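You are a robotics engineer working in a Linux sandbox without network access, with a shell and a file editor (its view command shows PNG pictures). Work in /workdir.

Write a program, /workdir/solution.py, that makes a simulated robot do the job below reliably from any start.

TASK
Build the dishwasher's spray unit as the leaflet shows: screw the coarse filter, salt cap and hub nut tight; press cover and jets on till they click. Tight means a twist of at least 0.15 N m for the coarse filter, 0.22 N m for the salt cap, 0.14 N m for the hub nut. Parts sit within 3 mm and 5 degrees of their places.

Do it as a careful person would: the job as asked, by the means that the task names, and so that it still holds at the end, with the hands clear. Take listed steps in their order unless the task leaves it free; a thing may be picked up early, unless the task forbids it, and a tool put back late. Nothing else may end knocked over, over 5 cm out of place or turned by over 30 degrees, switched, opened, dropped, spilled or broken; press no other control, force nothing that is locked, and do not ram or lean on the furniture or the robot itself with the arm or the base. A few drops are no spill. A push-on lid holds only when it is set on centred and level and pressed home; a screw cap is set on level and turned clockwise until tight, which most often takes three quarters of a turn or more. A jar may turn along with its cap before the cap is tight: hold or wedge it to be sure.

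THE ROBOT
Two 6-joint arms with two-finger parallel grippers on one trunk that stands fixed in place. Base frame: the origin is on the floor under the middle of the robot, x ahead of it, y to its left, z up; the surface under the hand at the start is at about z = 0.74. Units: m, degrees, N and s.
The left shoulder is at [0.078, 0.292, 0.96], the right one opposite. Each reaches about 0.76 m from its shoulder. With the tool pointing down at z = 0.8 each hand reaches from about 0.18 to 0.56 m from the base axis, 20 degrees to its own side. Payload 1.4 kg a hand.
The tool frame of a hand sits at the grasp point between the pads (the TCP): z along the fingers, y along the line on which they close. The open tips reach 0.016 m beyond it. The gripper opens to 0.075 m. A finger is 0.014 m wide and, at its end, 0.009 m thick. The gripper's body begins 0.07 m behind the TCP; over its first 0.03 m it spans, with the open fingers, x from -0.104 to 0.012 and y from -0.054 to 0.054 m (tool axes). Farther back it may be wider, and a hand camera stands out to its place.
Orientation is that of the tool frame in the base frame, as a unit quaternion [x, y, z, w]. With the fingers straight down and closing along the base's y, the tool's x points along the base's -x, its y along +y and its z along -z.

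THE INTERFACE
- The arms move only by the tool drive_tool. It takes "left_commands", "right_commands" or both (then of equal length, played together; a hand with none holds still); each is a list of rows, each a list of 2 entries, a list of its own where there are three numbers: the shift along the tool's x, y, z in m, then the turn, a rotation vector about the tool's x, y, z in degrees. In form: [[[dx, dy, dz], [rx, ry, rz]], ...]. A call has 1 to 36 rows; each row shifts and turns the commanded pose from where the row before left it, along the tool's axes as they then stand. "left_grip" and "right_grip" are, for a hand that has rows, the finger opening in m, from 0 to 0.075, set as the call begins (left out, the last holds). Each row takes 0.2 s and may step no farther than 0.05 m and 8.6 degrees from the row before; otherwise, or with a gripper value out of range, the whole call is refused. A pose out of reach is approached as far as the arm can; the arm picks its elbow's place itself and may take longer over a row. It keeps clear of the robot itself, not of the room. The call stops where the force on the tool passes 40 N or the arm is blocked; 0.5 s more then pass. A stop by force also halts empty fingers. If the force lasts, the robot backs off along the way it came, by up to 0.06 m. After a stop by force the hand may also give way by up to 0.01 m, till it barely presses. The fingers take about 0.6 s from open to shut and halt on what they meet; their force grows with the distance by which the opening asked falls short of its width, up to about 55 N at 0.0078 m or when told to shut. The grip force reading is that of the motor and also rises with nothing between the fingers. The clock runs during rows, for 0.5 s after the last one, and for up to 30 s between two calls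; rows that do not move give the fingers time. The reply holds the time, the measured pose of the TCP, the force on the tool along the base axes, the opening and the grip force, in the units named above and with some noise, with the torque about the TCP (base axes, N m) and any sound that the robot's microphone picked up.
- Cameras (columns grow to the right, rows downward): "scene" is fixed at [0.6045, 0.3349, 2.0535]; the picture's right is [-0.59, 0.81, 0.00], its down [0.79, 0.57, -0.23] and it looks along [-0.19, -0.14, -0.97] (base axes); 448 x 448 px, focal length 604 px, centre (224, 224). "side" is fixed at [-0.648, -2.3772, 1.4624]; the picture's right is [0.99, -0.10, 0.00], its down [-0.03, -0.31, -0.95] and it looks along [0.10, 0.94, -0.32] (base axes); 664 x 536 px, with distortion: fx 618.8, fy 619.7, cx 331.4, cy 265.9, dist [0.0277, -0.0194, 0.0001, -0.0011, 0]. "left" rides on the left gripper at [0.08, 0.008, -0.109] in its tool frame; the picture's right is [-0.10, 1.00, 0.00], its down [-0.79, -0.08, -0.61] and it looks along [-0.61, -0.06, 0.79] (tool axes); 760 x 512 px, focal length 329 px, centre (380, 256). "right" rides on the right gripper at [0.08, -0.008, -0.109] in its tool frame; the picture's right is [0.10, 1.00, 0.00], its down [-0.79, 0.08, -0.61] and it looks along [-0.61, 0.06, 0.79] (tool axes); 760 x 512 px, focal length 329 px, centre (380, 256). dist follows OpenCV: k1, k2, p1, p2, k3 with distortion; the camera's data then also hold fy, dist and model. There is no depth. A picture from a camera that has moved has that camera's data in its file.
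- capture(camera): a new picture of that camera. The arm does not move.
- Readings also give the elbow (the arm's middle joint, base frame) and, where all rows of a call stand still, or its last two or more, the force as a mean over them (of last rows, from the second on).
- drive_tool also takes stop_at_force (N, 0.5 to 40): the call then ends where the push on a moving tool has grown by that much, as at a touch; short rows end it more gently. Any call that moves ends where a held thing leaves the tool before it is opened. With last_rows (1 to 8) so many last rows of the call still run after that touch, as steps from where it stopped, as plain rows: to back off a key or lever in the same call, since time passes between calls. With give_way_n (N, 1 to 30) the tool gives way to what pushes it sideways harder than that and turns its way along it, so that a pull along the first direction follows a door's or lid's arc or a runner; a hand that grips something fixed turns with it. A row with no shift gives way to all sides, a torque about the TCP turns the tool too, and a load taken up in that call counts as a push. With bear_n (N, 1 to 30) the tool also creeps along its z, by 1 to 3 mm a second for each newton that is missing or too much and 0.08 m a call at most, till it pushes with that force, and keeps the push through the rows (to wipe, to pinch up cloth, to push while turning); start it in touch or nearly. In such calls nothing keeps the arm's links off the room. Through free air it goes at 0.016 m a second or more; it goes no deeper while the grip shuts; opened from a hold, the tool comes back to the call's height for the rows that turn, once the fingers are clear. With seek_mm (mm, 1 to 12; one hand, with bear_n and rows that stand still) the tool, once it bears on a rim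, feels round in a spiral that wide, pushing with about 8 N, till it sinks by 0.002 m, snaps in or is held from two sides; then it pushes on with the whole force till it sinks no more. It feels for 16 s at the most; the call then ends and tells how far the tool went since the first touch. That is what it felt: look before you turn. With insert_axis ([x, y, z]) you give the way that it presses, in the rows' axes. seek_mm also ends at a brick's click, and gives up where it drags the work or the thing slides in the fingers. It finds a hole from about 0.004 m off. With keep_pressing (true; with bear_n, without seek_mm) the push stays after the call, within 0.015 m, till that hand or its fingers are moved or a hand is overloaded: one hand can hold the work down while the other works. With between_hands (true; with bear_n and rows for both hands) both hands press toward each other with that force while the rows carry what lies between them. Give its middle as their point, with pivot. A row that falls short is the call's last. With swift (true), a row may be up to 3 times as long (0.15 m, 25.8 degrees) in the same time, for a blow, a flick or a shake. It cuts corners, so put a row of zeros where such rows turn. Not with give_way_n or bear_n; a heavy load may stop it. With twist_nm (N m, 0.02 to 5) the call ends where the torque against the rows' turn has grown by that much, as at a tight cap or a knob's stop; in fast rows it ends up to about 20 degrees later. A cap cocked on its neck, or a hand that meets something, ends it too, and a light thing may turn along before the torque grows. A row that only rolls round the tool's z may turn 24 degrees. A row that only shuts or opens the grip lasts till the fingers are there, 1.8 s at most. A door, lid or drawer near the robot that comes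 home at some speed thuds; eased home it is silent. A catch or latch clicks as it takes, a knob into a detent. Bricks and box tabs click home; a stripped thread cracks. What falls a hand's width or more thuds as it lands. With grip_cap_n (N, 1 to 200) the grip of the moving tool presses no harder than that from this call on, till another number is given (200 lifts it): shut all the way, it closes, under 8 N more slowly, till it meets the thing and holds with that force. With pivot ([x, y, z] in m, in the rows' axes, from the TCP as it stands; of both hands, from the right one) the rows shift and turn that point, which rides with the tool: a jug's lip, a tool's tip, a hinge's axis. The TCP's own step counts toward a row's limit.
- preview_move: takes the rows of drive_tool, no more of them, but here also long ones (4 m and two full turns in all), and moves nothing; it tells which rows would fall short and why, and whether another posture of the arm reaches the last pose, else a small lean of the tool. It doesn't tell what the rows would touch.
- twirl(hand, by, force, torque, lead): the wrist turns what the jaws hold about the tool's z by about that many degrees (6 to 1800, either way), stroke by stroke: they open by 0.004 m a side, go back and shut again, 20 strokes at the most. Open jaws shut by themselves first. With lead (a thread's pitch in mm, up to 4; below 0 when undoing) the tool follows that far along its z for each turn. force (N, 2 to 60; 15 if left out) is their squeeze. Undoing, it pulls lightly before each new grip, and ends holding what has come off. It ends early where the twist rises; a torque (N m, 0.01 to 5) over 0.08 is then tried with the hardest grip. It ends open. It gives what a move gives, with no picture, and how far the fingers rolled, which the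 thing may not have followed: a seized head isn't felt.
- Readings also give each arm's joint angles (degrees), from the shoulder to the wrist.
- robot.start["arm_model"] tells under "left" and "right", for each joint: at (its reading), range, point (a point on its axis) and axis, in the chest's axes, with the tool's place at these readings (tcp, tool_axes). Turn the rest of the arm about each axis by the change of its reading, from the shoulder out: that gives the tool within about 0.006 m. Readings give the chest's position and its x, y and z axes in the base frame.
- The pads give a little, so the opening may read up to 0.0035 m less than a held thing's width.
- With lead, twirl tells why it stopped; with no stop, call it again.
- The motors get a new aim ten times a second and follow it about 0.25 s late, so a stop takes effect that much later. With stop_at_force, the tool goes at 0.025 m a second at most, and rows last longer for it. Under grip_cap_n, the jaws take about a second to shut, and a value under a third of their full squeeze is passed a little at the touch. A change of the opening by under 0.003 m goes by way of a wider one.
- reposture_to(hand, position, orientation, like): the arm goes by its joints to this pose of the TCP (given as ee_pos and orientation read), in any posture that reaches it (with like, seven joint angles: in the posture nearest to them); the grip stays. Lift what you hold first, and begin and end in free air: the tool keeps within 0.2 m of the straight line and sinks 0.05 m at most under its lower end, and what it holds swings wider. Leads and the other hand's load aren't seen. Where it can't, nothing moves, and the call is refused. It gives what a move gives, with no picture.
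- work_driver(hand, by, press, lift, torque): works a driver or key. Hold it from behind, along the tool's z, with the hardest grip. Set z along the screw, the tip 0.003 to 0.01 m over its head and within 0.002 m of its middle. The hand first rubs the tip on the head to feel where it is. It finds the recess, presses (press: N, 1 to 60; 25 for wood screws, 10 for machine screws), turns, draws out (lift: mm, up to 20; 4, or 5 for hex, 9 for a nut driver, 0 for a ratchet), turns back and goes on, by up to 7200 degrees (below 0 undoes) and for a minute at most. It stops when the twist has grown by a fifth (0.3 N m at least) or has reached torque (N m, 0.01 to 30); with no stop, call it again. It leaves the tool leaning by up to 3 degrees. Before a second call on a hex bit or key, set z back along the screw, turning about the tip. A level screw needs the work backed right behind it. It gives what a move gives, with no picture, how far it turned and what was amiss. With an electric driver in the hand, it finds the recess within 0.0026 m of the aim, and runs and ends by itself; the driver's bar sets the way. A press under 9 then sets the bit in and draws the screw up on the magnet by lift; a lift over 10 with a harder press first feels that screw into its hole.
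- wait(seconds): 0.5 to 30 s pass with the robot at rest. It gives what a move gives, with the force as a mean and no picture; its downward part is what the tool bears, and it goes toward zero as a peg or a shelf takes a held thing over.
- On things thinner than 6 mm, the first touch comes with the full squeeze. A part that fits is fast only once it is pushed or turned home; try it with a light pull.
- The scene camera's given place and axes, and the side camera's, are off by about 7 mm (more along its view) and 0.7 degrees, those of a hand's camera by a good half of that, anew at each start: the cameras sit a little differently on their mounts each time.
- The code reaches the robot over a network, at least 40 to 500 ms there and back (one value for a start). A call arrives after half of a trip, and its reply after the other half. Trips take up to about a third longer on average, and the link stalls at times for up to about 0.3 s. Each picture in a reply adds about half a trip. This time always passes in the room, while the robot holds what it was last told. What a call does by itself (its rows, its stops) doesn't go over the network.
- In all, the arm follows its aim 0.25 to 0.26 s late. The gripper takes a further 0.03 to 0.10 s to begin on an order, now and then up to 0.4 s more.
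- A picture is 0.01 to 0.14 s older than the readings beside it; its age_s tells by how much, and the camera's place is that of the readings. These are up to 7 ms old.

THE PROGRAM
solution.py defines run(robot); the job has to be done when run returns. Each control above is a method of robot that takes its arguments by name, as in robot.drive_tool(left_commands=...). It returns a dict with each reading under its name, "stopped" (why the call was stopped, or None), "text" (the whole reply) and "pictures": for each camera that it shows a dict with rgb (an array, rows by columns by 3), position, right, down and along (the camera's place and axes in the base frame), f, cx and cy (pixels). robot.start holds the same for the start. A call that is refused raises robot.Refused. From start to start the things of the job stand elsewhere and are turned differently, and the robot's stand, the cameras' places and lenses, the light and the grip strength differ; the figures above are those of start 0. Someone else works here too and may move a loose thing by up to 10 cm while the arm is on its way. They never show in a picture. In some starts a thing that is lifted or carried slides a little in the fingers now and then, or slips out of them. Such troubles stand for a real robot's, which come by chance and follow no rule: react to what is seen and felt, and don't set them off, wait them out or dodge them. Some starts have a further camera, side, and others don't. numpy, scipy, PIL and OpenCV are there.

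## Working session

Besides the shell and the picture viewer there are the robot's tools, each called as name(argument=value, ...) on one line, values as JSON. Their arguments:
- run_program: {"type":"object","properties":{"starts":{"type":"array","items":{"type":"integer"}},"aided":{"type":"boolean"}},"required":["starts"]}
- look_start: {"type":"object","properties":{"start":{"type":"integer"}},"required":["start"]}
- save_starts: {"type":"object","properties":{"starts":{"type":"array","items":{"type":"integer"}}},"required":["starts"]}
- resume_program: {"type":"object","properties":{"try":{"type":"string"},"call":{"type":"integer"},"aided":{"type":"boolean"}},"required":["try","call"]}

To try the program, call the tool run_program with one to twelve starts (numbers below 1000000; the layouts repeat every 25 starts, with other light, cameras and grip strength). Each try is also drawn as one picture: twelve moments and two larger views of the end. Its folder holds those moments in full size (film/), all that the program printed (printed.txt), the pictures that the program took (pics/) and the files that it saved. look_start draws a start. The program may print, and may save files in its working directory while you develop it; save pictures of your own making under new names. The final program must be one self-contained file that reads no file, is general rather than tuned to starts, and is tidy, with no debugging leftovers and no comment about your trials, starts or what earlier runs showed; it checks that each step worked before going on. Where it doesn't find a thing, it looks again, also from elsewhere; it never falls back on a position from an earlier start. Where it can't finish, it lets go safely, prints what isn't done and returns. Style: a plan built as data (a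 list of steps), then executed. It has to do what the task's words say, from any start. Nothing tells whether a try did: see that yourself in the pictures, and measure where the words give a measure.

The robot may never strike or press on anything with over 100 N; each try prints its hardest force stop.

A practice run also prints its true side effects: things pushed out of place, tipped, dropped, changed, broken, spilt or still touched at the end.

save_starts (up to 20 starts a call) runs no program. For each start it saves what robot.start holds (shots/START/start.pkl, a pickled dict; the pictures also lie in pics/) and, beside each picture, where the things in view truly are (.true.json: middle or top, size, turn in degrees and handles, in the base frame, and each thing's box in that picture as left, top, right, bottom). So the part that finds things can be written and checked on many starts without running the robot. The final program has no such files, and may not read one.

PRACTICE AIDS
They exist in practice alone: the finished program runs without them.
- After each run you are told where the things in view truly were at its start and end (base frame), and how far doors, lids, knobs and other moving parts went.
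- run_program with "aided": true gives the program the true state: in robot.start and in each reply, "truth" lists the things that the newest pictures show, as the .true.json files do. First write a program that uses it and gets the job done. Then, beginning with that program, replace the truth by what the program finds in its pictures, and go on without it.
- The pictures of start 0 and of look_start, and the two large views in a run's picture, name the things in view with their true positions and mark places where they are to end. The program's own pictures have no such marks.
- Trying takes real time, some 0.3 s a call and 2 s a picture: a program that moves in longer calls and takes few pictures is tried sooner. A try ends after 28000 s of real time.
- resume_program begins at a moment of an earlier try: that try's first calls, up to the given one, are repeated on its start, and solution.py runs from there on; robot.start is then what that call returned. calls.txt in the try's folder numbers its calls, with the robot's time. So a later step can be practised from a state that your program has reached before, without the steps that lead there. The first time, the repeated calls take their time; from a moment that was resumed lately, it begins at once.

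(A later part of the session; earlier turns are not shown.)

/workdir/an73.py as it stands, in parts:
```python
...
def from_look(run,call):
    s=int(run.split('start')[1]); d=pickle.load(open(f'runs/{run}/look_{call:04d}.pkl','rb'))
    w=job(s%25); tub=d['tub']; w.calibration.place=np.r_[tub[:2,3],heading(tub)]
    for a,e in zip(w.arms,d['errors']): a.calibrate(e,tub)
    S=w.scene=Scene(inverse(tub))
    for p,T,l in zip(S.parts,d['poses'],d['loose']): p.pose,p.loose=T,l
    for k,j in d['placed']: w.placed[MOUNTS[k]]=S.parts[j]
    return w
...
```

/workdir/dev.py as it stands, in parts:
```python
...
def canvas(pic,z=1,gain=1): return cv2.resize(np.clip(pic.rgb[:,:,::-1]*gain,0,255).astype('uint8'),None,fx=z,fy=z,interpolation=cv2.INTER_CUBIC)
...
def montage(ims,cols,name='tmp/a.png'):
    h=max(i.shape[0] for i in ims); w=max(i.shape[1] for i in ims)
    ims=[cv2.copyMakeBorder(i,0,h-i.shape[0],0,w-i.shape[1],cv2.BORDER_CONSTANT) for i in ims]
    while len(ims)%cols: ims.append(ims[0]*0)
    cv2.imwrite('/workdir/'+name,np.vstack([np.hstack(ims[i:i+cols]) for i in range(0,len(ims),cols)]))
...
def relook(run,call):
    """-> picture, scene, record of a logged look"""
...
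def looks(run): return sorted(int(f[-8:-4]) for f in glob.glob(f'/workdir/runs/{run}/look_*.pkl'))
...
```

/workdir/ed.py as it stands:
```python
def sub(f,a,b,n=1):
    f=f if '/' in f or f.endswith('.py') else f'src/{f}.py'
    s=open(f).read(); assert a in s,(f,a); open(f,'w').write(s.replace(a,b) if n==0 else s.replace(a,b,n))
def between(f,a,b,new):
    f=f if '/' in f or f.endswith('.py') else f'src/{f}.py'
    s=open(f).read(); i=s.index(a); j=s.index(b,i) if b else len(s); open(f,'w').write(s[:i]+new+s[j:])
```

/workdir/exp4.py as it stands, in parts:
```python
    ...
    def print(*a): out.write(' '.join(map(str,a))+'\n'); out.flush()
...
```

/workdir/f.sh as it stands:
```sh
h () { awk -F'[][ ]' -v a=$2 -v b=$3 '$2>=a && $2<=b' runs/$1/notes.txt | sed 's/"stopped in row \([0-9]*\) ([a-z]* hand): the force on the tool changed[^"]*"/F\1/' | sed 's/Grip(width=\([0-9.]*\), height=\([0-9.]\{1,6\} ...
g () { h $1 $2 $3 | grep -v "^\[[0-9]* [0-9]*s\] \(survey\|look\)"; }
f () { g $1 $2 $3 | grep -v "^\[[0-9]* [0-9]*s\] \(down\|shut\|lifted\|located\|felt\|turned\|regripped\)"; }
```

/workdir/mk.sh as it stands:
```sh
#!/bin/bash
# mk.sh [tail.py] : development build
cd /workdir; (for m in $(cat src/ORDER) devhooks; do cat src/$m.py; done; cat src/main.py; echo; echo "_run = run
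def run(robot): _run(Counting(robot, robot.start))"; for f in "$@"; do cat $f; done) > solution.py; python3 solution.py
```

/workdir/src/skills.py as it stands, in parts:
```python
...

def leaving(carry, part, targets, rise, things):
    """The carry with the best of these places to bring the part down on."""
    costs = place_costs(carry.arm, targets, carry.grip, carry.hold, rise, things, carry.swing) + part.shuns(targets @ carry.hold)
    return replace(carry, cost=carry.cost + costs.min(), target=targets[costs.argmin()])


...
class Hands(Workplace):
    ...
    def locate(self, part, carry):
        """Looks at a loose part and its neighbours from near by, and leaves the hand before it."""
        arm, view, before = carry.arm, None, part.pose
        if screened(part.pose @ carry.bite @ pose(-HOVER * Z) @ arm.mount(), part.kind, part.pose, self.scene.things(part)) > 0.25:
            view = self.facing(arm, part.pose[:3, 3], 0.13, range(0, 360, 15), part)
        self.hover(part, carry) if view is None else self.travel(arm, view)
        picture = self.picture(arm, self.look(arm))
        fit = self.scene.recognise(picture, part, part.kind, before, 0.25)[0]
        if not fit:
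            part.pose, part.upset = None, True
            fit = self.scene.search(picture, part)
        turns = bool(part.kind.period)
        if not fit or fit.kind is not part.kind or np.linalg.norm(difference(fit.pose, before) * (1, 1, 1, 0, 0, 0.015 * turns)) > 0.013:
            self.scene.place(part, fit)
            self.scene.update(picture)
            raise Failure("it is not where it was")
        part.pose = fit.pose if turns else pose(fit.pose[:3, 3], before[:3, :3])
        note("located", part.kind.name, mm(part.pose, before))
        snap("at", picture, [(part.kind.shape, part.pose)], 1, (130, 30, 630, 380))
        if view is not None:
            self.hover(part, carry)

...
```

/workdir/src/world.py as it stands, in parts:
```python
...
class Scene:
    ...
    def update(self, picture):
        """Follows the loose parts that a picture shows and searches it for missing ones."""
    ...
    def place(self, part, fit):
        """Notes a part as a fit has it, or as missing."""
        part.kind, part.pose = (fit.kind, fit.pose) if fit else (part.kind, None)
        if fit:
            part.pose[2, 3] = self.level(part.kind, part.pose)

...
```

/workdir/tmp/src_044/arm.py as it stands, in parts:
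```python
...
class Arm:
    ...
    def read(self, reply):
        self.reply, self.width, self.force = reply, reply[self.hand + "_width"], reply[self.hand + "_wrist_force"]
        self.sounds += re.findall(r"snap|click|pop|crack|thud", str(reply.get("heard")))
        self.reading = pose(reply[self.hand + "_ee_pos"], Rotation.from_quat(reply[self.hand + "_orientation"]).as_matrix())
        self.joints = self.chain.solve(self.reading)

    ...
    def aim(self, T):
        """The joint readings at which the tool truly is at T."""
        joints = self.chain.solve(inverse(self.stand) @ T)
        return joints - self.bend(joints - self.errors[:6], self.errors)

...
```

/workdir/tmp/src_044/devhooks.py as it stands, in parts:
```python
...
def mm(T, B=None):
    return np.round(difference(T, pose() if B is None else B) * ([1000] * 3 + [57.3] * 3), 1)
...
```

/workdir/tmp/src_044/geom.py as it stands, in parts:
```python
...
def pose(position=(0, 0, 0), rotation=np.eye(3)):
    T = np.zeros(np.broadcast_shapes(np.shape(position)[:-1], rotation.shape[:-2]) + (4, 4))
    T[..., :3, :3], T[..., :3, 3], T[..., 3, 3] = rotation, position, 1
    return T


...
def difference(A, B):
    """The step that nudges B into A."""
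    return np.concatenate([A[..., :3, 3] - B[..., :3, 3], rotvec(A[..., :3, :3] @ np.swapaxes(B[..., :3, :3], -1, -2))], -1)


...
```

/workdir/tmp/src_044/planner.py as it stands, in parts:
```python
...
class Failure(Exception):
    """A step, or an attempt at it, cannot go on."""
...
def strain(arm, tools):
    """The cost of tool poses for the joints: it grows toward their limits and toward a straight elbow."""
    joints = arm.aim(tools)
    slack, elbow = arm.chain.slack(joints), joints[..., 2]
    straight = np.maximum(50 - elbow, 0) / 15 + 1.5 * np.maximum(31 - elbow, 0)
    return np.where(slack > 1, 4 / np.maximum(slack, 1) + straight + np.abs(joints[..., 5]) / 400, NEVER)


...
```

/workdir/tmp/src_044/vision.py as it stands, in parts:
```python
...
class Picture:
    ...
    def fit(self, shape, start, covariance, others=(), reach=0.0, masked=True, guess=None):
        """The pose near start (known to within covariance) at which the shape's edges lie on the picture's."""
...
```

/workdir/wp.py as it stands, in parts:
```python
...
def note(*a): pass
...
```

View /workdir/tmp/a.png

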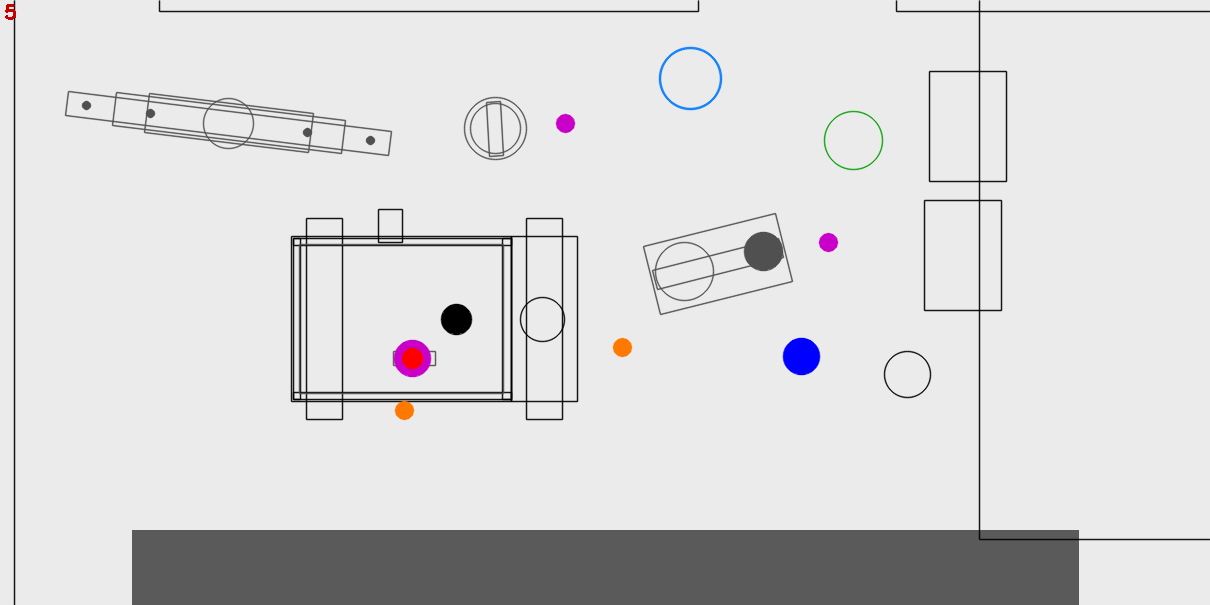

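```bash
cd /workdir; . f.sh; h 044_start155 735 793; cat > tmp/x.py <<'E'
from an73 import *
run='044_start155'; ims=[]
for c in looks(run):
    if 735<c<770:
        pic,S,d=relook(run,c); ims.append(cv2.putText(canvas(pic),f'{c} {d["hand"]}',(4,18),0,.6,(0,0,255),2)); w=from_look(run,c); a=w.arms[d['hand']=='right']
        print(c,d['hand'],mm(d['tool']),a.aim(d['tool']).round())
montage(ims,2)
E
python3 -c "exec(open('tmp/x.py').read())"
```

```text
[736 1454s] look right tub 0.96 43 [ 0.4 -0.6 -1.1 -0.2 -0.  -0.1]
[736 1454s] base 0.73 35 [ 0.2 -1.  -0.4  0.  -0.  -0.1]
[742 1469s] look right tub 0.95 60 [ 1.8 -0.3 -0.3 -0.1 -0.1 -0.3]
[742 1469s] base 0.95 91 [ 1.2 -1.  -0.1  0.   0.1 -0.4]
[742 1469s] mounted 1.00 70 [ 0.3  0.  -0.6 -0.3 -0.3 -0. ]
[742 1469s] pair 3.0 0 left
[742 1469s] ===== white jet 10.5 left w0.016 h0.003 (0, 0) r0 tilt 14 0 [177.5 -98.8   0.    0.   -0.   90. ] [-111. -220.    0.]
[749 1486s] look left tub 0.00 0 [0. 0. 0. 0. 0. 0.]
[749 1486s] located white jet [10.7 -4.7  0.   0.   0.   0. ]
[757 1503s] approach False [-7.6  3.2 -1.7  0.3  0.5  0.1] [-6.0, 2.5, 4.0]
[758 1504s] approach False [ 3.7 -3.4  6.3 -0.8 -1.8 -0.4] [-0.4, 0.8, -0.4]
[759 1506s] approach False [-10.9   5.6 -12.3   0.9   1.8   0.3] [-1.7, 1.0, 0.7]
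[759 1506s] blocked 0.016489818069444842 [-10.9   9.6   3.7   0.9   1.8   0.3] [ 177.4  -91.2   23.9  120.1 -119.    11.9] [-1.7, 1.0, 0.7]
[759 1506s] FAILURE press white jet the fingers met something beside it 
[760 1508s] pair 3.0 0 left
[760 1508s] ===== white jet 10.6 right w0.016 h0.003 (0, 0) r0 tilt 25 0 [ 188.3 -103.5    0.     0.    -0.    36. ] [ -51. -240.    0.]
[761 1516s] STOP stopped in row 24 (left hand): the arm was blocked; the commanded pose is now the measured one
[761 1516s] FAILURE press white jet the left hand was stopped on its way: stopped in row 24 (left hand): the arm was blocked; the commanded pose is now the measured one 
[761 1516s] pair 3.0 0 left
[761 1516s] ===== white jet 10.8 left w0.016 h0.003 (0, 0) r0 tilt 25 0 [ 188.3 -103.5    0.     0.     0.   -54. ] [ -51. -240.    0.]
[765 1526s] look left tub 1.00 9 [ 0.5 -0.9  1.6 -0.1 -0.1  0. ]
[765 1526s] located white jet [-3.8 -7.2 -0.   0.   0.   0. ]
[782 1546s] down [-0.9 -0.2 -1.2  0.  -0.  -0.2]
[783 1548s] shut 0.0149 31.6 [-1.  -0.4 -1.4 -0.   0.1 -0.2]
[784 1550s] lifted 0.0149 [0. 0. 0.] ['stops so far: 1']
[788 1559s] look left tub 0.00 0 [0. 0. 0. 0. 0. 0.]
[788 1559s] in hand 1.00 27 / 1.00 28 [-2.3 -0.   0.1  0.   0.2  0. ] [-2.5 -0.1  0.4  0.1  1.1 -0. ]
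[790 1564s] aside ['stops so far: 1', F7] [ 2.1 -1.9  0.4 -0.3 -0.6 -0.2]
[793 1568s] ===== white jet 3.1 right w0.016 h0.003 (0, 0) r0 tilt 0 0 [ -48.9 -241.9    0.     0.     0.    17.8] [ -0. -72. 120.]
736 right [  -0.1 -131.3  172.9  121.  -132.8    0.6] [ 49.  45.  57.  76.  87. -39.]
742 right [ -16.3 -144.4  240.9  -65.4  158.2    5.5] [46. 31. 63. 74. 87. -3.]
749 left [ 176.4  -78.9   85.8  120.  -119.4   14.1] [ 18.  71.  32.  78.  78. 109.]
765 left [170.1 -74.8  82.6  71.4 139.3 -15.3] [ 25.  58.  55.  49.  79. -27.]
```

View /workdir/tmp/a.png

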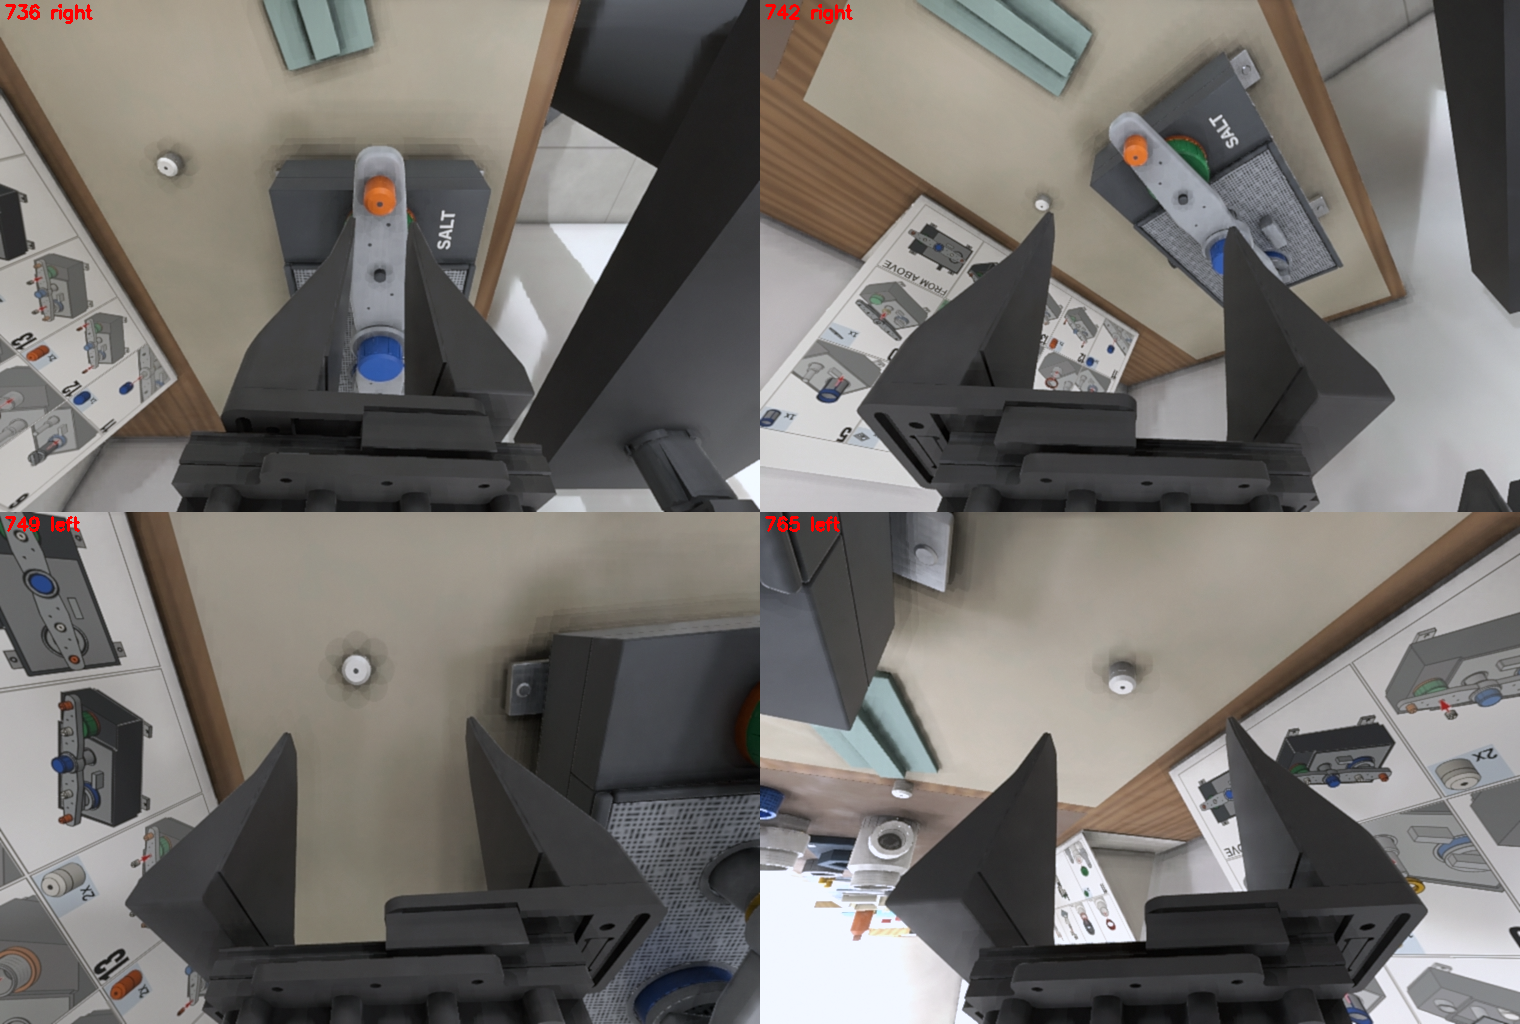

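```bash
cd /workdir; cat > tmp/e.py <<'E'
from ed import *
between('skills','        turns = bool(part.kind.period)\n','        note("located"','''        found = fit and (fit.pose if part.kind.period else pose(fit.pose[:3, 3], before[:3, :3]))
        if not fit or fit.kind is not part.kind or not serves(carry, before, found):
            self.scene.place(part, fit)
            self.scene.update(picture)
            raise Failure("it is not where it was")
        part.pose = found
''')
sub('skills','''def leaving(''','''def serves(carry, planned, found):
    """Whether a way to pick a part up still does, now that the part was found a little elsewhere."""
    harder = strain(carry.arm, found @ carry.bite) - strain(carry.arm, planned @ carry.bite)
    return harder < 5 and np.linalg.norm(difference(found, planned) * (1, 1, 1, 0, 0, 0.015)) < 0.013


def leaving(''')
E
python3 -c "exec(open('tmp/e.py').read())"; grep -n "class Fit" -A14 src/vision.py; ./mk.sh && cp -r src tmp/src_045
```

```text
37:class Fit:
38-    pose: np.ndarray
39-    information: np.ndarray = None
40-    share: float = 0.0
41-    count: int = 0
42-    kind: Kind = None   # the posture in which a part was fitted
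43-
44-    def good(self, share=0.6, count=12):
45-        return self.share >= share and self.count >= count
46-
47-
48-class Picture:
49-    """A hand camera's picture, white-balanced on the grey fingers, with that camera's pose and the pixels that they leave free."""
50-
51-    def __init__(self, shot, camera, mount, width):
```

run_program(starts=[179,185,175,181,195,191,183,192,204,210])

```text
start 179: the program ran to its end; ended at 1706 s after 964 calls; force stops 0; side effects: none; picture: runs/045_start179/film.png
truly, at the start (base frame, m): drain valve middle [0.26, -0.131, 0.751], turned -138.0 degrees; mesh plate middle [0.285, 0.321, 0.749], turned -16.0 degrees; fine filter middle [0.533, -0.076, 0.773], turned -32.0 degrees; salt seal middle [0.285, -0.215, 0.756], turned -93.0 degrees; bearing washer middle [0.281, -0.289, 0.757], turned -93.0 degrees; spray arm middle [0.457, 0.194, 0.749], turned -82.0 degrees; pump cover middle [0.481, 0.002, 0.748], turned 100.0 degrees; coarse filter middle [0.551, 0.174, 0.768], turned -2.0 degrees; salt cap middle [0.51, -0.178, 0.75], turned 68.0 degrees; hub nut middle [0.45, -0.299, 0.749], turned -78.0 degrees; orange jet middle [0.213, 0.09, 0.748], turned 85.0 degrees; orange jet middle [0.314, -0.148, 0.748], turned 128.0 degrees; white jet middle [0.212, -0.197, 0.746], turned 97.0 degrees; white jet middle [0.204, 0.02, 0.746], turned 69.0 degrees; crumb catcher middle [0.26, -0.375, 0.765], turned -90.0 degrees; washer rest middle [0.283, -0.247, 0.747], turned -93.0 degrees
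truly, at the end (base frame, m): mesh plate middle [0.31, 0.085, 0.824], turned -90.0 degrees; fine filter middle [0.31, 0.13, 0.793], turned 177.0 degrees; salt seal middle [0.31, -0.043, 0.817], turned -58.0 degrees; spray arm middle [0.31, 0.035, 0.853], turned -90.0 degrees; pump cover middle [0.274, 0.075, 0.803], turned -26.0 degrees; coarse filter middle [0.31, 0.13, 0.814], turned 147.0 degrees; salt cap middle [0.31, -0.043, 0.83], turned -168.0 degrees; hub nut middle [0.31, 0.035, 0.87], turned -131.0 degrees; orange jet middle [0.309, -0.094, 0.864], turned -143.0 degrees; white jet middle [0.311, 0.107, 0.862], turned 157.0 degrees; white jet middle [0.31, -0.037, 0.863], turned 99.0 degrees; crumb catcher middle [0.26, -0.375, 0.765], turned -90.0 degrees; trap bottom middle [0.26, -0.465, 0.768], turned -78.0 degrees; trap body middle [0.368, -0.425, 0.779], turned 80.0 degrees; washer rest middle [0.283, -0.247, 0.747], turned -94.0 degrees; large seal middle [0.485, -0.44, 0.758], turned -90.0 degrees
The spray unit is built.

start 185: the program ran to its end; ended at 1775 s after 889 calls; force stops 0; side effects: none; picture: runs/045_start185/film.png
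truly, at the start (base frame, m): drain valve middle [0.285, -0.24, 0.751], turned -15.0 degrees; mesh plate middle [0.34, 0.334, 0.749], turned 161.0 degrees; fine filter middle [0.441, 0.086, 0.773], turned -139.0 degrees; salt seal middle [0.308, -0.109, 0.756], turned -92.0 degrees; bearing washer middle [0.305, -0.183, 0.757], turned -92.0 degrees; spray arm middle [0.51, 0.322, 0.749], turned -92.0 degrees; pump cover middle [0.194, -0.176, 0.748], turned 90.0 degrees; coarse filter middle [0.498, -0.097, 0.768], turned -112.0 degrees; salt cap middle [0.505, -0.229, 0.75], turned -172.0 degrees; hub nut middle [0.444, -0.305, 0.749], turned 99.0 degrees; orange jet middle [0.225, -0.043, 0.748], turned -107.0 degrees; white jet middle [0.379, -0.054, 0.746], turned 158.0 degrees; white jet middle [0.391, -0.206, 0.746], turned 88.0 degrees; trap body middle [0.368, -0.375, 0.779], turned 80.0 degrees; crumb catcher middle [0.26, -0.325, 0.765], turned -90.0 degrees; trap bottom middle [0.26, -0.415, 0.768], turned -78.0 degrees
truly, at the end (base frame, m): drain valve middle [0.274, 0.125, 0.792], turned 51.0 degrees; mesh plate middle [0.31, 0.135, 0.824], turned -90.0 degrees; fine filter middle [0.31, 0.18, 0.793], turned 161.0 degrees; salt seal middle [0.31, 0.007, 0.817], turned 27.0 degrees; bearing washer middle [0.31, 0.085, 0.841], turned 11.0 degrees; spray arm middle [0.31, 0.085, 0.853], turned 90.0 degrees; pump cover middle [0.274, 0.125, 0.803], turned 43.0 degrees; coarse filter middle [0.31, 0.18, 0.814], turned 153.0 degrees; salt cap middle [0.31, 0.007, 0.83], turned -37.0 degrees; hub nut middle [0.31, 0.085, 0.87], turned 32.0 degrees; orange jet middle [0.31, -0.045, 0.864], turned 113.0 degrees; white jet middle [0.309, 0.157, 0.863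], turned 86.0 degrees; white jet middle [0.31, 0.013, 0.862], turned 107.0 degrees; trap bottom middle [0.26, -0.415, 0.768], turned -78.0 degrees; crumb catcher middle [0.26, -0.325, 0.765], turned -90.0 degrees; trap body middle [0.368, -0.375, 0.779], turned 80.0 degrees
The spray unit is built.

start 175: the program ran to its end; ended at 1876 s after 939 calls; force stops 0; side effects: none; picture: runs/045_start175/film.png
truly, at the start (base frame, m): drain valve middle [0.528, 0.185, 0.751], turned -108.0 degrees; mesh plate middle [0.327, 0.44, 0.749], turned 82.0 degrees; fine filter middle [0.561, 0.122, 0.773], turned -91.0 degrees; salt seal middle [0.475, 0.031, 0.756], turned -110.0 degrees; bearing washer middle [0.45, -0.039, 0.757], turned -110.0 degrees; spray arm middle [0.567, 0.403, 0.749], turned -94.0 degrees; pump cover middle [0.362, -0.021, 0.748], turned 89.0 degrees; coarse filter middle [0.568, 0.035, 0.768], turned -178.0 degrees; salt cap middle [0.589, -0.092, 0.75], turned -110.0 degrees; hub nut middle [0.478, 0.197, 0.749], turned 10.0 degrees; orange jet middle [0.267, 0.227, 0.748], turned 7.0 degrees; orange jet middle [0.379, 0.048, 0.748], turned 151.0 degrees; white jet middle [0.361, -0.149, 0.746], turned -124.0 degrees; white jet middle [0.309, 0.021, 0.746], turned -19.0 degrees; trap bottom middle [0.31, -0.315, 0.768], turned -78.0 degrees; trap body middle [0.418, -0.275, 0.779], turned 80.0 degrees
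truly, at the end (base frame, m): mesh plate middle [0.361, 0.235, 0.824], turned -90.0 degrees; fine filter middle [0.36, 0.28, 0.793], turned -74.0 degrees; spray arm middle [0.36, 0.185, 0.853], turned -91.0 degrees; pump cover middle [0.324, 0.225, 0.803], turned 90.0 degrees; coarse filter middle [0.36, 0.28, 0.814], turned -2.0 degrees; salt cap middle [0.36, 0.107, 0.83], turned 4.0 degrees; hub nut middle [0.36, 0.185, 0.87], turned -69.0 degrees; orange jet middle [0.362, 0.315, 0.864], turned -106.0 degrees; orange jet middle [0.359, 0.055, 0.864], turned 159.0 degrees; white jet middle [0.361, 0.257, 0.862], turned 170.0 degrees; white jet middle [0.36, 0.113, 0.862], turned 109.0 degrees; trap bottom middle [0.31, -0.315, 0.768], turned -78.0 degrees; crumb catcher middle [0.31, -0.225, 0.765], turned -90.0 degrees; trap body middle [0.418, -0.275, 0.779], turned 80.0 degrees; cone washer middle [0.535, -0.375, 0.752], turned -90.0 degrees; large seal middle [0.535, -0.29, 0.758], turned -90.0 degrees
Mishap at 'press orange jet': it is not where it was.
Mishap at 'press orange jet': it is not where it was.
Mishap at 'press orange jet': it is not where it was.
The spray unit is built.

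start 181: the program ran to its end; ended at 1924 s after 1026 calls; force stops 0; side effects: none; picture: runs/045_start181/film.png
truly, at the start (base frame, m): drain valve middle [0.437, -0.167, 0.751], turned 162.0 degrees; mesh plate middle [0.356, 0.356, 0.749], turned 105.0 degrees; fine filter middle [0.447, 0.065, 0.773], turned 50.0 degrees; salt seal middle [0.319, -0.094, 0.756], turned -82.0 degrees; bearing washer middle [0.33, -0.167, 0.757], turned -82.0 degrees; spray arm middle [0.508, 0.293, 0.749], turned 83.0 degrees; pump cover middle [0.548, 0.073, 0.748], turned -2.0 degrees; coarse filter middle [0.457, -0.072, 0.768], turned -112.0 degrees; salt cap middle [0.528, -0.231, 0.75], turned 22.0 degrees; hub nut middle [0.241, -0.086, 0.749], turned -42.0 degrees; orange jet middle [0.209, 0.14, 0.748], turned -46.0 degrees; orange jet middle [0.51, -0.005, 0.748], turned 28.0 degrees; white jet middle [0.24, -0.24, 0.746], turned -26.0 degrees; white jet middle [0.296, -0.244, 0.746], turned 90.0 degrees; crumb catcher middle [0.26, -0.325, 0.765], turned -90.0 degrees; trap body middle [0.368, -0.375, 0.779], turned 80.0 degrees
truly, at the end (base frame, m): drain valve middle [0.274, 0.125, 0.792], turned -126.0 degrees; mesh plate middle [0.311, 0.135, 0.824], turned -90.0 degrees; fine filter middle [0.309, 0.18, 0.793], turned 67.0 degrees; salt seal middle [0.31, 0.007, 0.817], turned 25.0 degrees; bearing washer middle [0.31, 0.085, 0.841], turned 158.0 degrees; spray arm middle [0.309, 0.085, 0.853], turned -89.0 degrees; pump cover middle [0.274, 0.125, 0.803], turned -32.0 degrees; coarse filter middle [0.31, 0.18, 0.814], turned -28.0 degrees; salt cap middle [0.31, 0.007, 0.83], turned 159.0 degrees; hub nut middle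 [0.31, 0.085, 0.87], turned -94.0 degrees; orange jet middle [0.307, 0.215, 0.864], turned -98.0 degrees; orange jet middle [0.312, -0.045, 0.864], turned 59.0 degrees; white jet middle [0.308, 0.157, 0.862], turned 98.0 degrees; white jet middle [0.311, 0.013, 0.862], turned -149.0 degrees; trap bottom middle [0.26, -0.415, 0.768], turned -78.0 degrees; crumb catcher middle [0.26, -0.325, 0.765], turned -90.0 degrees
Mishap at 'screw coarse filter': the left hand was stopped on its way: stopped in row 18 (left hand): the held thing left the tool; the commanded pose is now the measured one.
Mishap at 'screw coarse filter': the left hand was stopped on its way: stopped in row 9 (left hand): the held thing left the tool; the commanded pose is now the measured one.
Mishap at 'screw coarse filter': it is not where it was.
Mishap at 'screw coarse filter': it is not where it was.
Mishap at 'screw coarse filter': it is not where it was.
The spray unit is built.

start 195: the program ran to its end; ended at 2046 s after 928 calls; force stops 0; side effects: none; picture: runs/045_start195/film.png
truly, at the start (base frame, m): drain valve middle [0.54, 0.177, 0.751], turned -43.0 degrees; mesh plate middle [0.445, 0.372, 0.749], turned -11.0 degrees; fine filter middle [0.579, 0.016, 0.773], turned -79.0 degrees; salt seal middle [0.471, -0.151, 0.756], turned -115.0 degrees; bearing washer middle [0.439, -0.218, 0.757], turned -115.0 degrees; spray arm middle [0.614, 0.257, 0.749], turned -93.0 degrees; pump cover middle [0.509, -0.063, 0.748], turned -124.0 degrees; coarse filter middle [0.399, -0.055, 0.768], turned 107.0 degrees; salt cap middle [0.657, -0.198, 0.75], turned -153.0 degrees; hub nut middle [0.415, -0.283, 0.749], turned -90.0 degrees; orange jet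 middle [0.544, -0.277, 0.748], turned 8.0 degrees; white jet middle [0.284, 0.176, 0.746], turned -88.0 degrees; white jet middle [0.322, 0.048, 0.746], turned -35.0 degrees; washer rest middle [0.457, -0.18, 0.747], turned -115.0 degrees; crumb catcher middle [0.36, -0.325, 0.765], turned -90.0 degrees; trap bottom middle [0.36, -0.415, 0.768], turned -78.0 degrees
truly, at the end (base frame, m): mesh plate middle [0.41, 0.134, 0.824], turned -90.0 degrees; fine filter middle [0.41, 0.18, 0.793], turned -1.0 degrees; salt seal middle [0.41, 0.007, 0.817], turned 176.0 degrees; bearing washer middle [0.41, 0.085, 0.841], turned 98.0 degrees; spray arm middle [0.41, 0.085, 0.853], turned 91.0 degrees; pump cover middle [0.374, 0.125, 0.803], turned -94.0 degrees; coarse filter middle [0.41, 0.18, 0.814], turned -22.0 degrees; salt cap middle [0.41, 0.007, 0.83], turned 31.0 degrees; hub nut middle [0.41, 0.085, 0.87], turned 83.0 degrees; orange jet middle [0.413, -0.045, 0.864], turned -171.0 degrees; white jet middle [0.408, 0.157, 0.862], turned 21.0 degrees; white jet middle [0.411, 0.013, 0.862], turned 85.0 degrees; trap bottom middle [0.36, -0.415, 0.768], turned -78.0 degrees; crumb catcher middle [0.36, -0.325, 0.765], turned -90.0 degrees; trap body middle [0.468, -0.375, 0.779], turned 80.0 degrees; washer rest middle [0.457, -0.18, 0.747], turned -115.0 degrees
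Mishap at 'lay drain valve': the fingers did not close on it.
Mishap at 'lay drain valve': it is not where it was.
The spray unit is built.

start 191: the program ran to its end; ended at 2696 s after 1215 calls; force stops 0; side effects: none; picture: runs/045_start191/film.png
truly, at the start (base frame, m): drain valve middle [0.644, -0.033, 0.751], turned 168.0 degrees; mesh plate middle [0.52, 0.42, 0.749], turned 87.0 degrees; fine filter middle [0.58, -0.102, 0.773], turned -68.0 degrees; salt seal middle [0.491, -0.052, 0.756], turned -97.0 degrees; bearing washer middle [0.482, -0.125, 0.757], turned -97.0 degrees; spray arm middle [0.664, 0.339, 0.749], turned -86.0 degrees; pump cover middle [0.675, -0.09, 0.748], turned 5.0 degrees; coarse filter middle [0.4, -0.071, 0.768], turned 173.0 degrees; salt cap middle [0.581, 0.157, 0.75], turned -69.0 degrees; hub nut middle [0.329, -0.208, 0.749], turned -87.0 degrees; orange jet middle [0.462, -0.181, 0.748], turned 100.0 degrees; orange jet middle [0.348, 0.011, 0.748], turned 107.0 degrees; white jet middle [0.383, -0.193, 0.746], turned -159.0 degrees; white jet middle [0.376, -0.129, 0.746], turned 105.0 degrees; crumb catcher middle [0.41, -0.275, 0.765], turned -90.0 degrees; washer rest middle [0.488, -0.084, 0.747], turned -97.0 degrees
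truly, at the end (base frame, m): mesh plate middle [0.46, 0.184, 0.824], turned -90.0 degrees; fine filter middle [0.46, 0.23, 0.793], turned 123.0 degrees; salt seal middle [0.46, 0.058, 0.817], turned -98.0 degrees; spray arm middle [0.46, 0.135, 0.853], turned 90.0 degrees; coarse filter middle [0.46, 0.23, 0.814], turned -15.0 degrees; salt cap middle [0.46, 0.057, 0.83], turned -2.0 degrees; hub nut middle [0.46, 0.135, 0.87], turned -131.0 degrees; orange jet middle [0.459, 0.265, 0.864], turned 23.0 degrees; white jet middle [0.46, 0.063, 0.862], turned 104.0 degrees; white jet middle [0.459, 0.207, 0.863], turned 4.0 degrees; trap bottom middle [0.41, -0.365, 0.768], turned -78.0 degrees; crumb catcher middle [0.41, -0.275, 0.765], turned -90.0 degrees; trap body middle [0.518, -0.325, 0.779], turned 80.0 degrees
Mishap at 'press pump cover': it does not go home.
The spray unit is built.

start 183: the program ran to its end; ended at 1981 s after 957 calls; force stops 0; side effects: none; picture: runs/045_start183/film.png
truly, at the start (base frame, m): drain valve middle [0.405, 0.048, 0.751], turned -141.0 degrees; mesh plate middle [0.446, 0.451, 0.749], turned 108.0 degrees; fine filter middle [0.643, 0.191, 0.773], turned 87.0 degrees; salt seal middle [0.492, -0.012, 0.756], turned -80.0 degrees; bearing washer middle [0.504, -0.085, 0.757], turned -80.0 degrees; spray arm middle [0.627, 0.423, 0.749], turned -93.0 degrees; pump cover middle [0.46, -0.179, 0.748], turned -37.0 degrees; coarse filter middle [0.605, -0.163, 0.768], turned 25.0 degrees; salt cap middle [0.545, 0.278, 0.75], turned 84.0 degrees; hub nut middle [0.583, -0.034, 0.749], turned -122.0 degrees; orange jet middle [0.429, -0.08, 0.748], turned 84.0 degrees; orange jet middle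 [0.428, -0.026, 0.748], turned 62.0 degrees; white jet middle [0.371, -0.173, 0.746], turned 29.0 degrees; trap bottom middle [0.36, -0.315, 0.768], turned -78.0 degrees; trap body middle [0.468, -0.275, 0.779], turned 80.0 degrees; crumb catcher middle [0.36, -0.225, 0.765], turned -90.0 degrees
truly, at the end (base frame, m): drain valve middle [0.374, 0.225, 0.792], turned 32.0 degrees; mesh plate middle [0.41, 0.234, 0.824], turned -90.0 degrees; fine filter middle [0.41, 0.28, 0.793], turned -16.0 degrees; salt seal middle [0.41, 0.107, 0.817], turned -75.0 degrees; bearing washer middle [0.41, 0.185, 0.841], turned 60.0 degrees; spray arm middle [0.41, 0.185, 0.853], turned 90.0 degrees; coarse filter middle [0.41, 0.28, 0.814], turned 178.0 degrees; salt cap middle [0.41, 0.107, 0.83], turned 134.0 degrees; hub nut middle [0.41, 0.185, 0.87], turned -180.0 degrees; orange jet middle [0.411, 0.055, 0.864], turned 3.0 degrees; white jet middle [0.41, 0.113, 0.863], turned 172.0 degrees; white jet middle [0.41, 0.257, 0.863], turned 75.0 degrees; trap bottom middle [0.36, -0.315, 0.768], turned -78.0 degrees; crumb catcher middle [0.36, -0.225, 0.765], turned -90.0 degrees; trap body middle [0.468, -0.275, 0.779], turned 80.0 degrees; cone washer middle [0.585, -0.375, 0.752], turned -90.0 degrees
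Mishap at 'press pump cover': it is not where it was.
The spray unit is built.

start 192: the program ran to its end; ended at 2072 s after 1070 calls; force stops 0; side effects: none; picture: runs/045_start192/film.png
truly, at the start (base frame, m): drain valve middle [0.456, -0.05, 0.751], turned 99.0 degrees; mesh plate middle [0.398, 0.452, 0.749], turned 77.0 degrees; fine filter middle [0.628, 0.093, 0.773], turned 168.0 degrees; salt seal middle [0.53, -0.05, 0.756], turned -87.0 degrees; bearing washer middle [0.533, -0.124, 0.757], turned -87.0 degrees; spray arm middle [0.615, 0.397, 0.749], turned -100.0 degrees; pump cover middle [0.543, 0.053, 0.748], turned -93.0 degrees; coarse filter middle [0.527, 0.195, 0.768], turned -167.0 degrees; salt cap middle [0.33, 0.007, 0.75], turned 10.0 degrees; hub nut middle [0.441, -0.183, 0.749], turned -40.0 degrees; orange jet middle [0.319, 0.198, 0.748], turned -119.0 degrees; orange jet middle [0.453, -0.132, 0.748], turned -71.0 degrees; white jet middle [0.494, 0.047, 0.746], turned -36.0 degrees; white jet middle [0.308, -0.069, 0.746], turned 66.0 degrees; crumb catcher middle [0.36, -0.225, 0.765], turned -90.0 degrees; trap bottom middle [0.36, -0.315, 0.768], turned -78.0 degrees
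truly, at the end (base frame, m): drain valve middle [0.374, 0.225, 0.792], turned -32.0 degrees; mesh plate middle [0.41, 0.235, 0.824], turned -90.0 degrees; fine filter middle [0.41, 0.28, 0.793], turned -175.0 degrees; salt seal middle [0.409, 0.107, 0.817], turned -70.0 degrees; spray arm middle [0.41, 0.185, 0.853], turned 90.0 degrees; pump cover middle [0.374, 0.225, 0.803], turned 128.0 degrees; coarse filter middle [0.41, 0.28, 0.814], turned -9.0 degrees; salt cap middle [0.41, 0.107, 0.83], turned 74.0 degrees; hub nut middle [0.41, 0.185, 0.87], turned -40.0 degrees; orange jet middle [0.411, 0.055, 0.864], turned 144.0 degrees; orange jet middle [0.41, 0.315, 0.864], turned 74.0 degrees; white jet middle [0.41, 0.257, 0.863], turned 69.0 degrees; white jet middle [0.411, 0.113, 0.862], turned -41.0 degrees; trap bottom middle [0.36, -0.315, 0.768], turned -78.0 degrees; crumb catcher middle [0.36, -0.225, 0.765], turned -90.0 degrees; trap body middle [0.468, -0.275, 0.779], turned 80.0 degrees
Mishap at 'lay spray arm': the left hand was stopped on its way: stopped in row 1 (left hand): the held thing left the tool; the commanded pose is now the measured one.
The spray unit is built.

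start 204: the program ran to its end; ended at 1821 s after 948 calls; force stops 0; side effects: none; picture: runs/045_start204/film.png
truly, at the start (base frame, m): drain valve middle [0.26, -0.131, 0.751], turned -138.0 degrees; mesh plate middle [0.285, 0.321, 0.749], turned -16.0 degrees; fine filter middle [0.533, -0.076, 0.773], turned -32.0 degrees; salt seal middle [0.285, -0.215, 0.756], turned -93.0 degrees; bearing washer middle [0.281, -0.289, 0.757], turned -93.0 degrees; spray arm middle [0.457, 0.194, 0.749], turned -82.0 degrees; pump cover middle [0.481, 0.002, 0.748], turned 100.0 degrees; coarse filter middle [0.551, 0.174, 0.768], turned -2.0 degrees; salt cap middle [0.51, -0.178, 0.75], turned 68.0 degrees; hub nut middle [0.45, -0.299, 0.749], turned -78.0 degrees; orange jet middle [0.213, 0.09, 0.748], turned 85.0 degrees; orange jet middle [0.314, -0.148, 0.748], turned 128.0 degrees; white jet middle [0.212, -0.197, 0.746], turned 97.0 degrees; white jet middle [0.204, 0.02, 0.746], turned 69.0 degrees; washer rest middle [0.283, -0.247, 0.747], turned -93.0 degrees; crumb catcher middle [0.26, -0.375, 0.765], turned -90.0 degrees
truly, at the end (base frame, m): drain valve middle [0.274, 0.075, 0.792], turned -19.0 degrees; mesh plate middle [0.31, 0.086, 0.824], turned -90.0 degrees; fine filter middle [0.311, 0.13, 0.793], turned -164.0 degrees; salt seal middle [0.31, -0.043, 0.817], turned -51.0 degrees; bearing washer middle [0.309, 0.035, 0.841], turned -90.0 degrees; spray arm middle [0.309, 0.035, 0.853], turned -90.0 degrees; pump cover middle [0.274, 0.075, 0.803], turned -25.0 degrees; coarse filter middle [0.31, 0.13, 0.814], turned 148.0 degrees; salt cap middle [0.31, -0.043, 0.83], turned -168.0 degrees; hub nut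 middle [0.31, 0.035, 0.87], turned -146.0 degrees; orange jet middle [0.31, 0.165, 0.864], turned 6.0 degrees; orange jet middle [0.309, -0.095, 0.864], turned -136.0 degrees; white jet middle [0.31, 0.107, 0.863], turned 55.0 degrees; white jet middle [0.309, -0.037, 0.862], turned 130.0 degrees; crumb catcher middle [0.26, -0.375, 0.765], turned -90.0 degrees; trap bottom middle [0.26, -0.465, 0.768], turned -78.0 degrees
Mishap at 'make room on the bench': the cup is held up.
Mishap at 'make room on the bench': it has not come along with the cup.
The spray unit is built.

start 210: the program ran to its end; ended at 1936 s after 984 calls; force stops 1, the hardest at 40 N; side effects: none; picture: runs/045_start210/film.png
truly, at the start (base frame, m): drain valve middle [0.285, -0.24, 0.751], turned -15.0 degrees; mesh plate middle [0.34, 0.334, 0.749], turned 161.0 degrees; fine filter middle [0.441, 0.086, 0.773], turned -139.0 degrees; salt seal middle [0.308, -0.109, 0.756], turned -92.0 degrees; bearing washer middle [0.305, -0.183, 0.757], turned -92.0 degrees; spray arm middle [0.51, 0.322, 0.749], turned -92.0 degrees; pump cover middle [0.194, -0.176, 0.748], turned 90.0 degrees; coarse filter middle [0.498, -0.097, 0.768], turned -112.0 degrees; salt cap middle [0.505, -0.229, 0.75], turned -172.0 degrees; hub nut middle [0.444, -0.305, 0.749], turned 99.0 degrees; orange jet middle [0.225, -0.043, 0.748], turned -107.0 degrees; orange jet middle [0.183, 0.124, 0.748], turned -26.0 degrees; white jet middle [0.379, -0.054, 0.746], turned 158.0 degrees; white jet middle [0.391, -0.206, 0.746], turned 88.0 degrees; crumb catcher middle [0.26, -0.325, 0.765], turned -90.0 degrees; trap body middle [0.368, -0.375, 0.779], turned 80.0 degrees
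truly, at the end (base frame, m): drain valve middle [0.274, 0.125, 0.792], turned 86.0 degrees; mesh plate middle [0.31, 0.134, 0.824], turned -90.0 degrees; fine filter middle [0.31, 0.18, 0.793], turned 167.0 degrees; salt seal middle [0.31, 0.007, 0.817], turned 27.0 degrees; bearing washer middle [0.31, 0.085, 0.841], turned 10.0 degrees; spray arm middle [0.31, 0.086, 0.853], turned 90.0 degrees; coarse filter middle [0.31, 0.18, 0.814], turned -26.0 degrees; salt cap middle [0.31, 0.007, 0.83], turned -36.0 degrees; hub nut middle [0.31, 0.085, 0.87], turned 36.0 degrees; orange jet middle [0.31, 0.216, 0.864], turned -47.0 degrees; orange jet middle [0.311, -0.044, 0.864], turned 139.0 degrees; white jet middle [0.31, 0.158, 0.862], turned 86.0 degrees; white jet middle [0.31, 0.014, 0.862], turned 107.0 degrees; trap bottom middle [0.26, -0.415, 0.768], turned -78.0 degrees; crumb catcher middle [0.26, -0.325, 0.765], turned -90.0 degrees; trap body middle [0.368, -0.375, 0.779], turned 80.0 degrees
Mishap at 'lay drain valve': the fingers did not close on it.
Mishap at 'lay drain valve': it is not where it was.
The spray unit is built.
```

```bash
cd /workdir; . f.sh; for r in runs/045_*; do echo $r $(grep "align" $r/notes.txt | awk '{printf "%.1f ", $4}'); done; grep -n "STOP" runs/045_*/notes.txt | cut -c1-220
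```

```text
runs/045_start175 -0.4 -0.8 -0.9
runs/045_start179 0.7 -0.7 -0.6
runs/045_start181 2.1 1.4 0.8 0.8
runs/045_start183 -0.4 -2.4 -0.2 -0.2
runs/045_start185 0.8 -0.1 -0.1
runs/045_start191 6.8 0.5 0.0 0.3
runs/045_start192 -0.2 -2.0 0.0 -0.0
runs/045_start195 1.3 1.0 1.2
runs/045_start204 -0.0 -0.5 -0.4
runs/045_start210 1.4 2.1 0.1 -0.1
runs/045_start181/notes.txt:126:[251 448s] STOP stopped in row 18 (left hand): the held thing left the tool; the commanded pose is now the measured one
runs/045_start181/notes.txt:156:[312 572s] STOP stopped in row 9 (left hand): the held thing left the tool; the commanded pose is now the measured one
runs/045_start192/notes.txt:202:[517 988s] STOP stopped in row 1 (left hand): the held thing left the tool; the commanded pose is now the measured one
runs/045_start210/notes.txt:278:[599 1195s] STOP stopped in row 13 (right hand): the force on the tool passed its limit at 40 N (the readings are from after the stop); the commanded pose is now the measured one
```

```bash
cd /workdir; grep -n "FAIL" runs/045_*/notes.txt | cut -c1-130
```

```text
runs/045_start175/notes.txt:287:[619 1275s] FAILURE press orange jet it is not where it was 
runs/045_start175/notes.txt:299:[639 1328s] FAILURE press orange jet it is not where it was 
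runs/045_start175/notes.txt:334:[720 1484s] FAILURE press orange jet it is not where it was 
runs/045_start181/notes.txt:127:[251 448s] FAILURE screw coarse filter the left hand was stopped on its way: stopped in row 18 (le
runs/045_start181/notes.txt:157:[312 572s] FAILURE screw coarse filter the left hand was stopped on its way: stopped in row 9 (lef
runs/045_start181/notes.txt:173:[348 645s] FAILURE screw coarse filter it is not where it was 
runs/045_start181/notes.txt:195:[387 742s] FAILURE screw coarse filter it is not where it was 
runs/045_start181/notes.txt:220:[441 839s] FAILURE screw coarse filter it is not where it was 
runs/045_start183/notes.txt:45:[101 233s] FAILURE press pump cover it is not where it was 
runs/045_start191/notes.txt:101:[234 534s] FAILURE press pump cover it does not go home 
runs/045_start192/notes.txt:203:[517 988s] FAILURE lay spray arm the left hand was stopped on its way: stopped in row 1 (left hand
runs/045_start195/notes.txt:16:[43 121s] FAILURE lay drain valve the fingers did not close on it 
runs/045_start195/notes.txt:19:[48 129s] FAILURE lay drain valve it is not where it was 
runs/045_start204/notes.txt:143:[257 524s] FAILURE make room on the bench the cup is held up 
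runs/045_start204/notes.txt:188:[328 668s] FAILURE make room on the bench it has not come along with the cup 
runs/045_start210/notes.txt:26:[65 160s] FAILURE lay drain valve the fingers did not close on it 
runs/045_start210/notes.txt:29:[69 166s] FAILURE lay drain valve it is not where it was 
```

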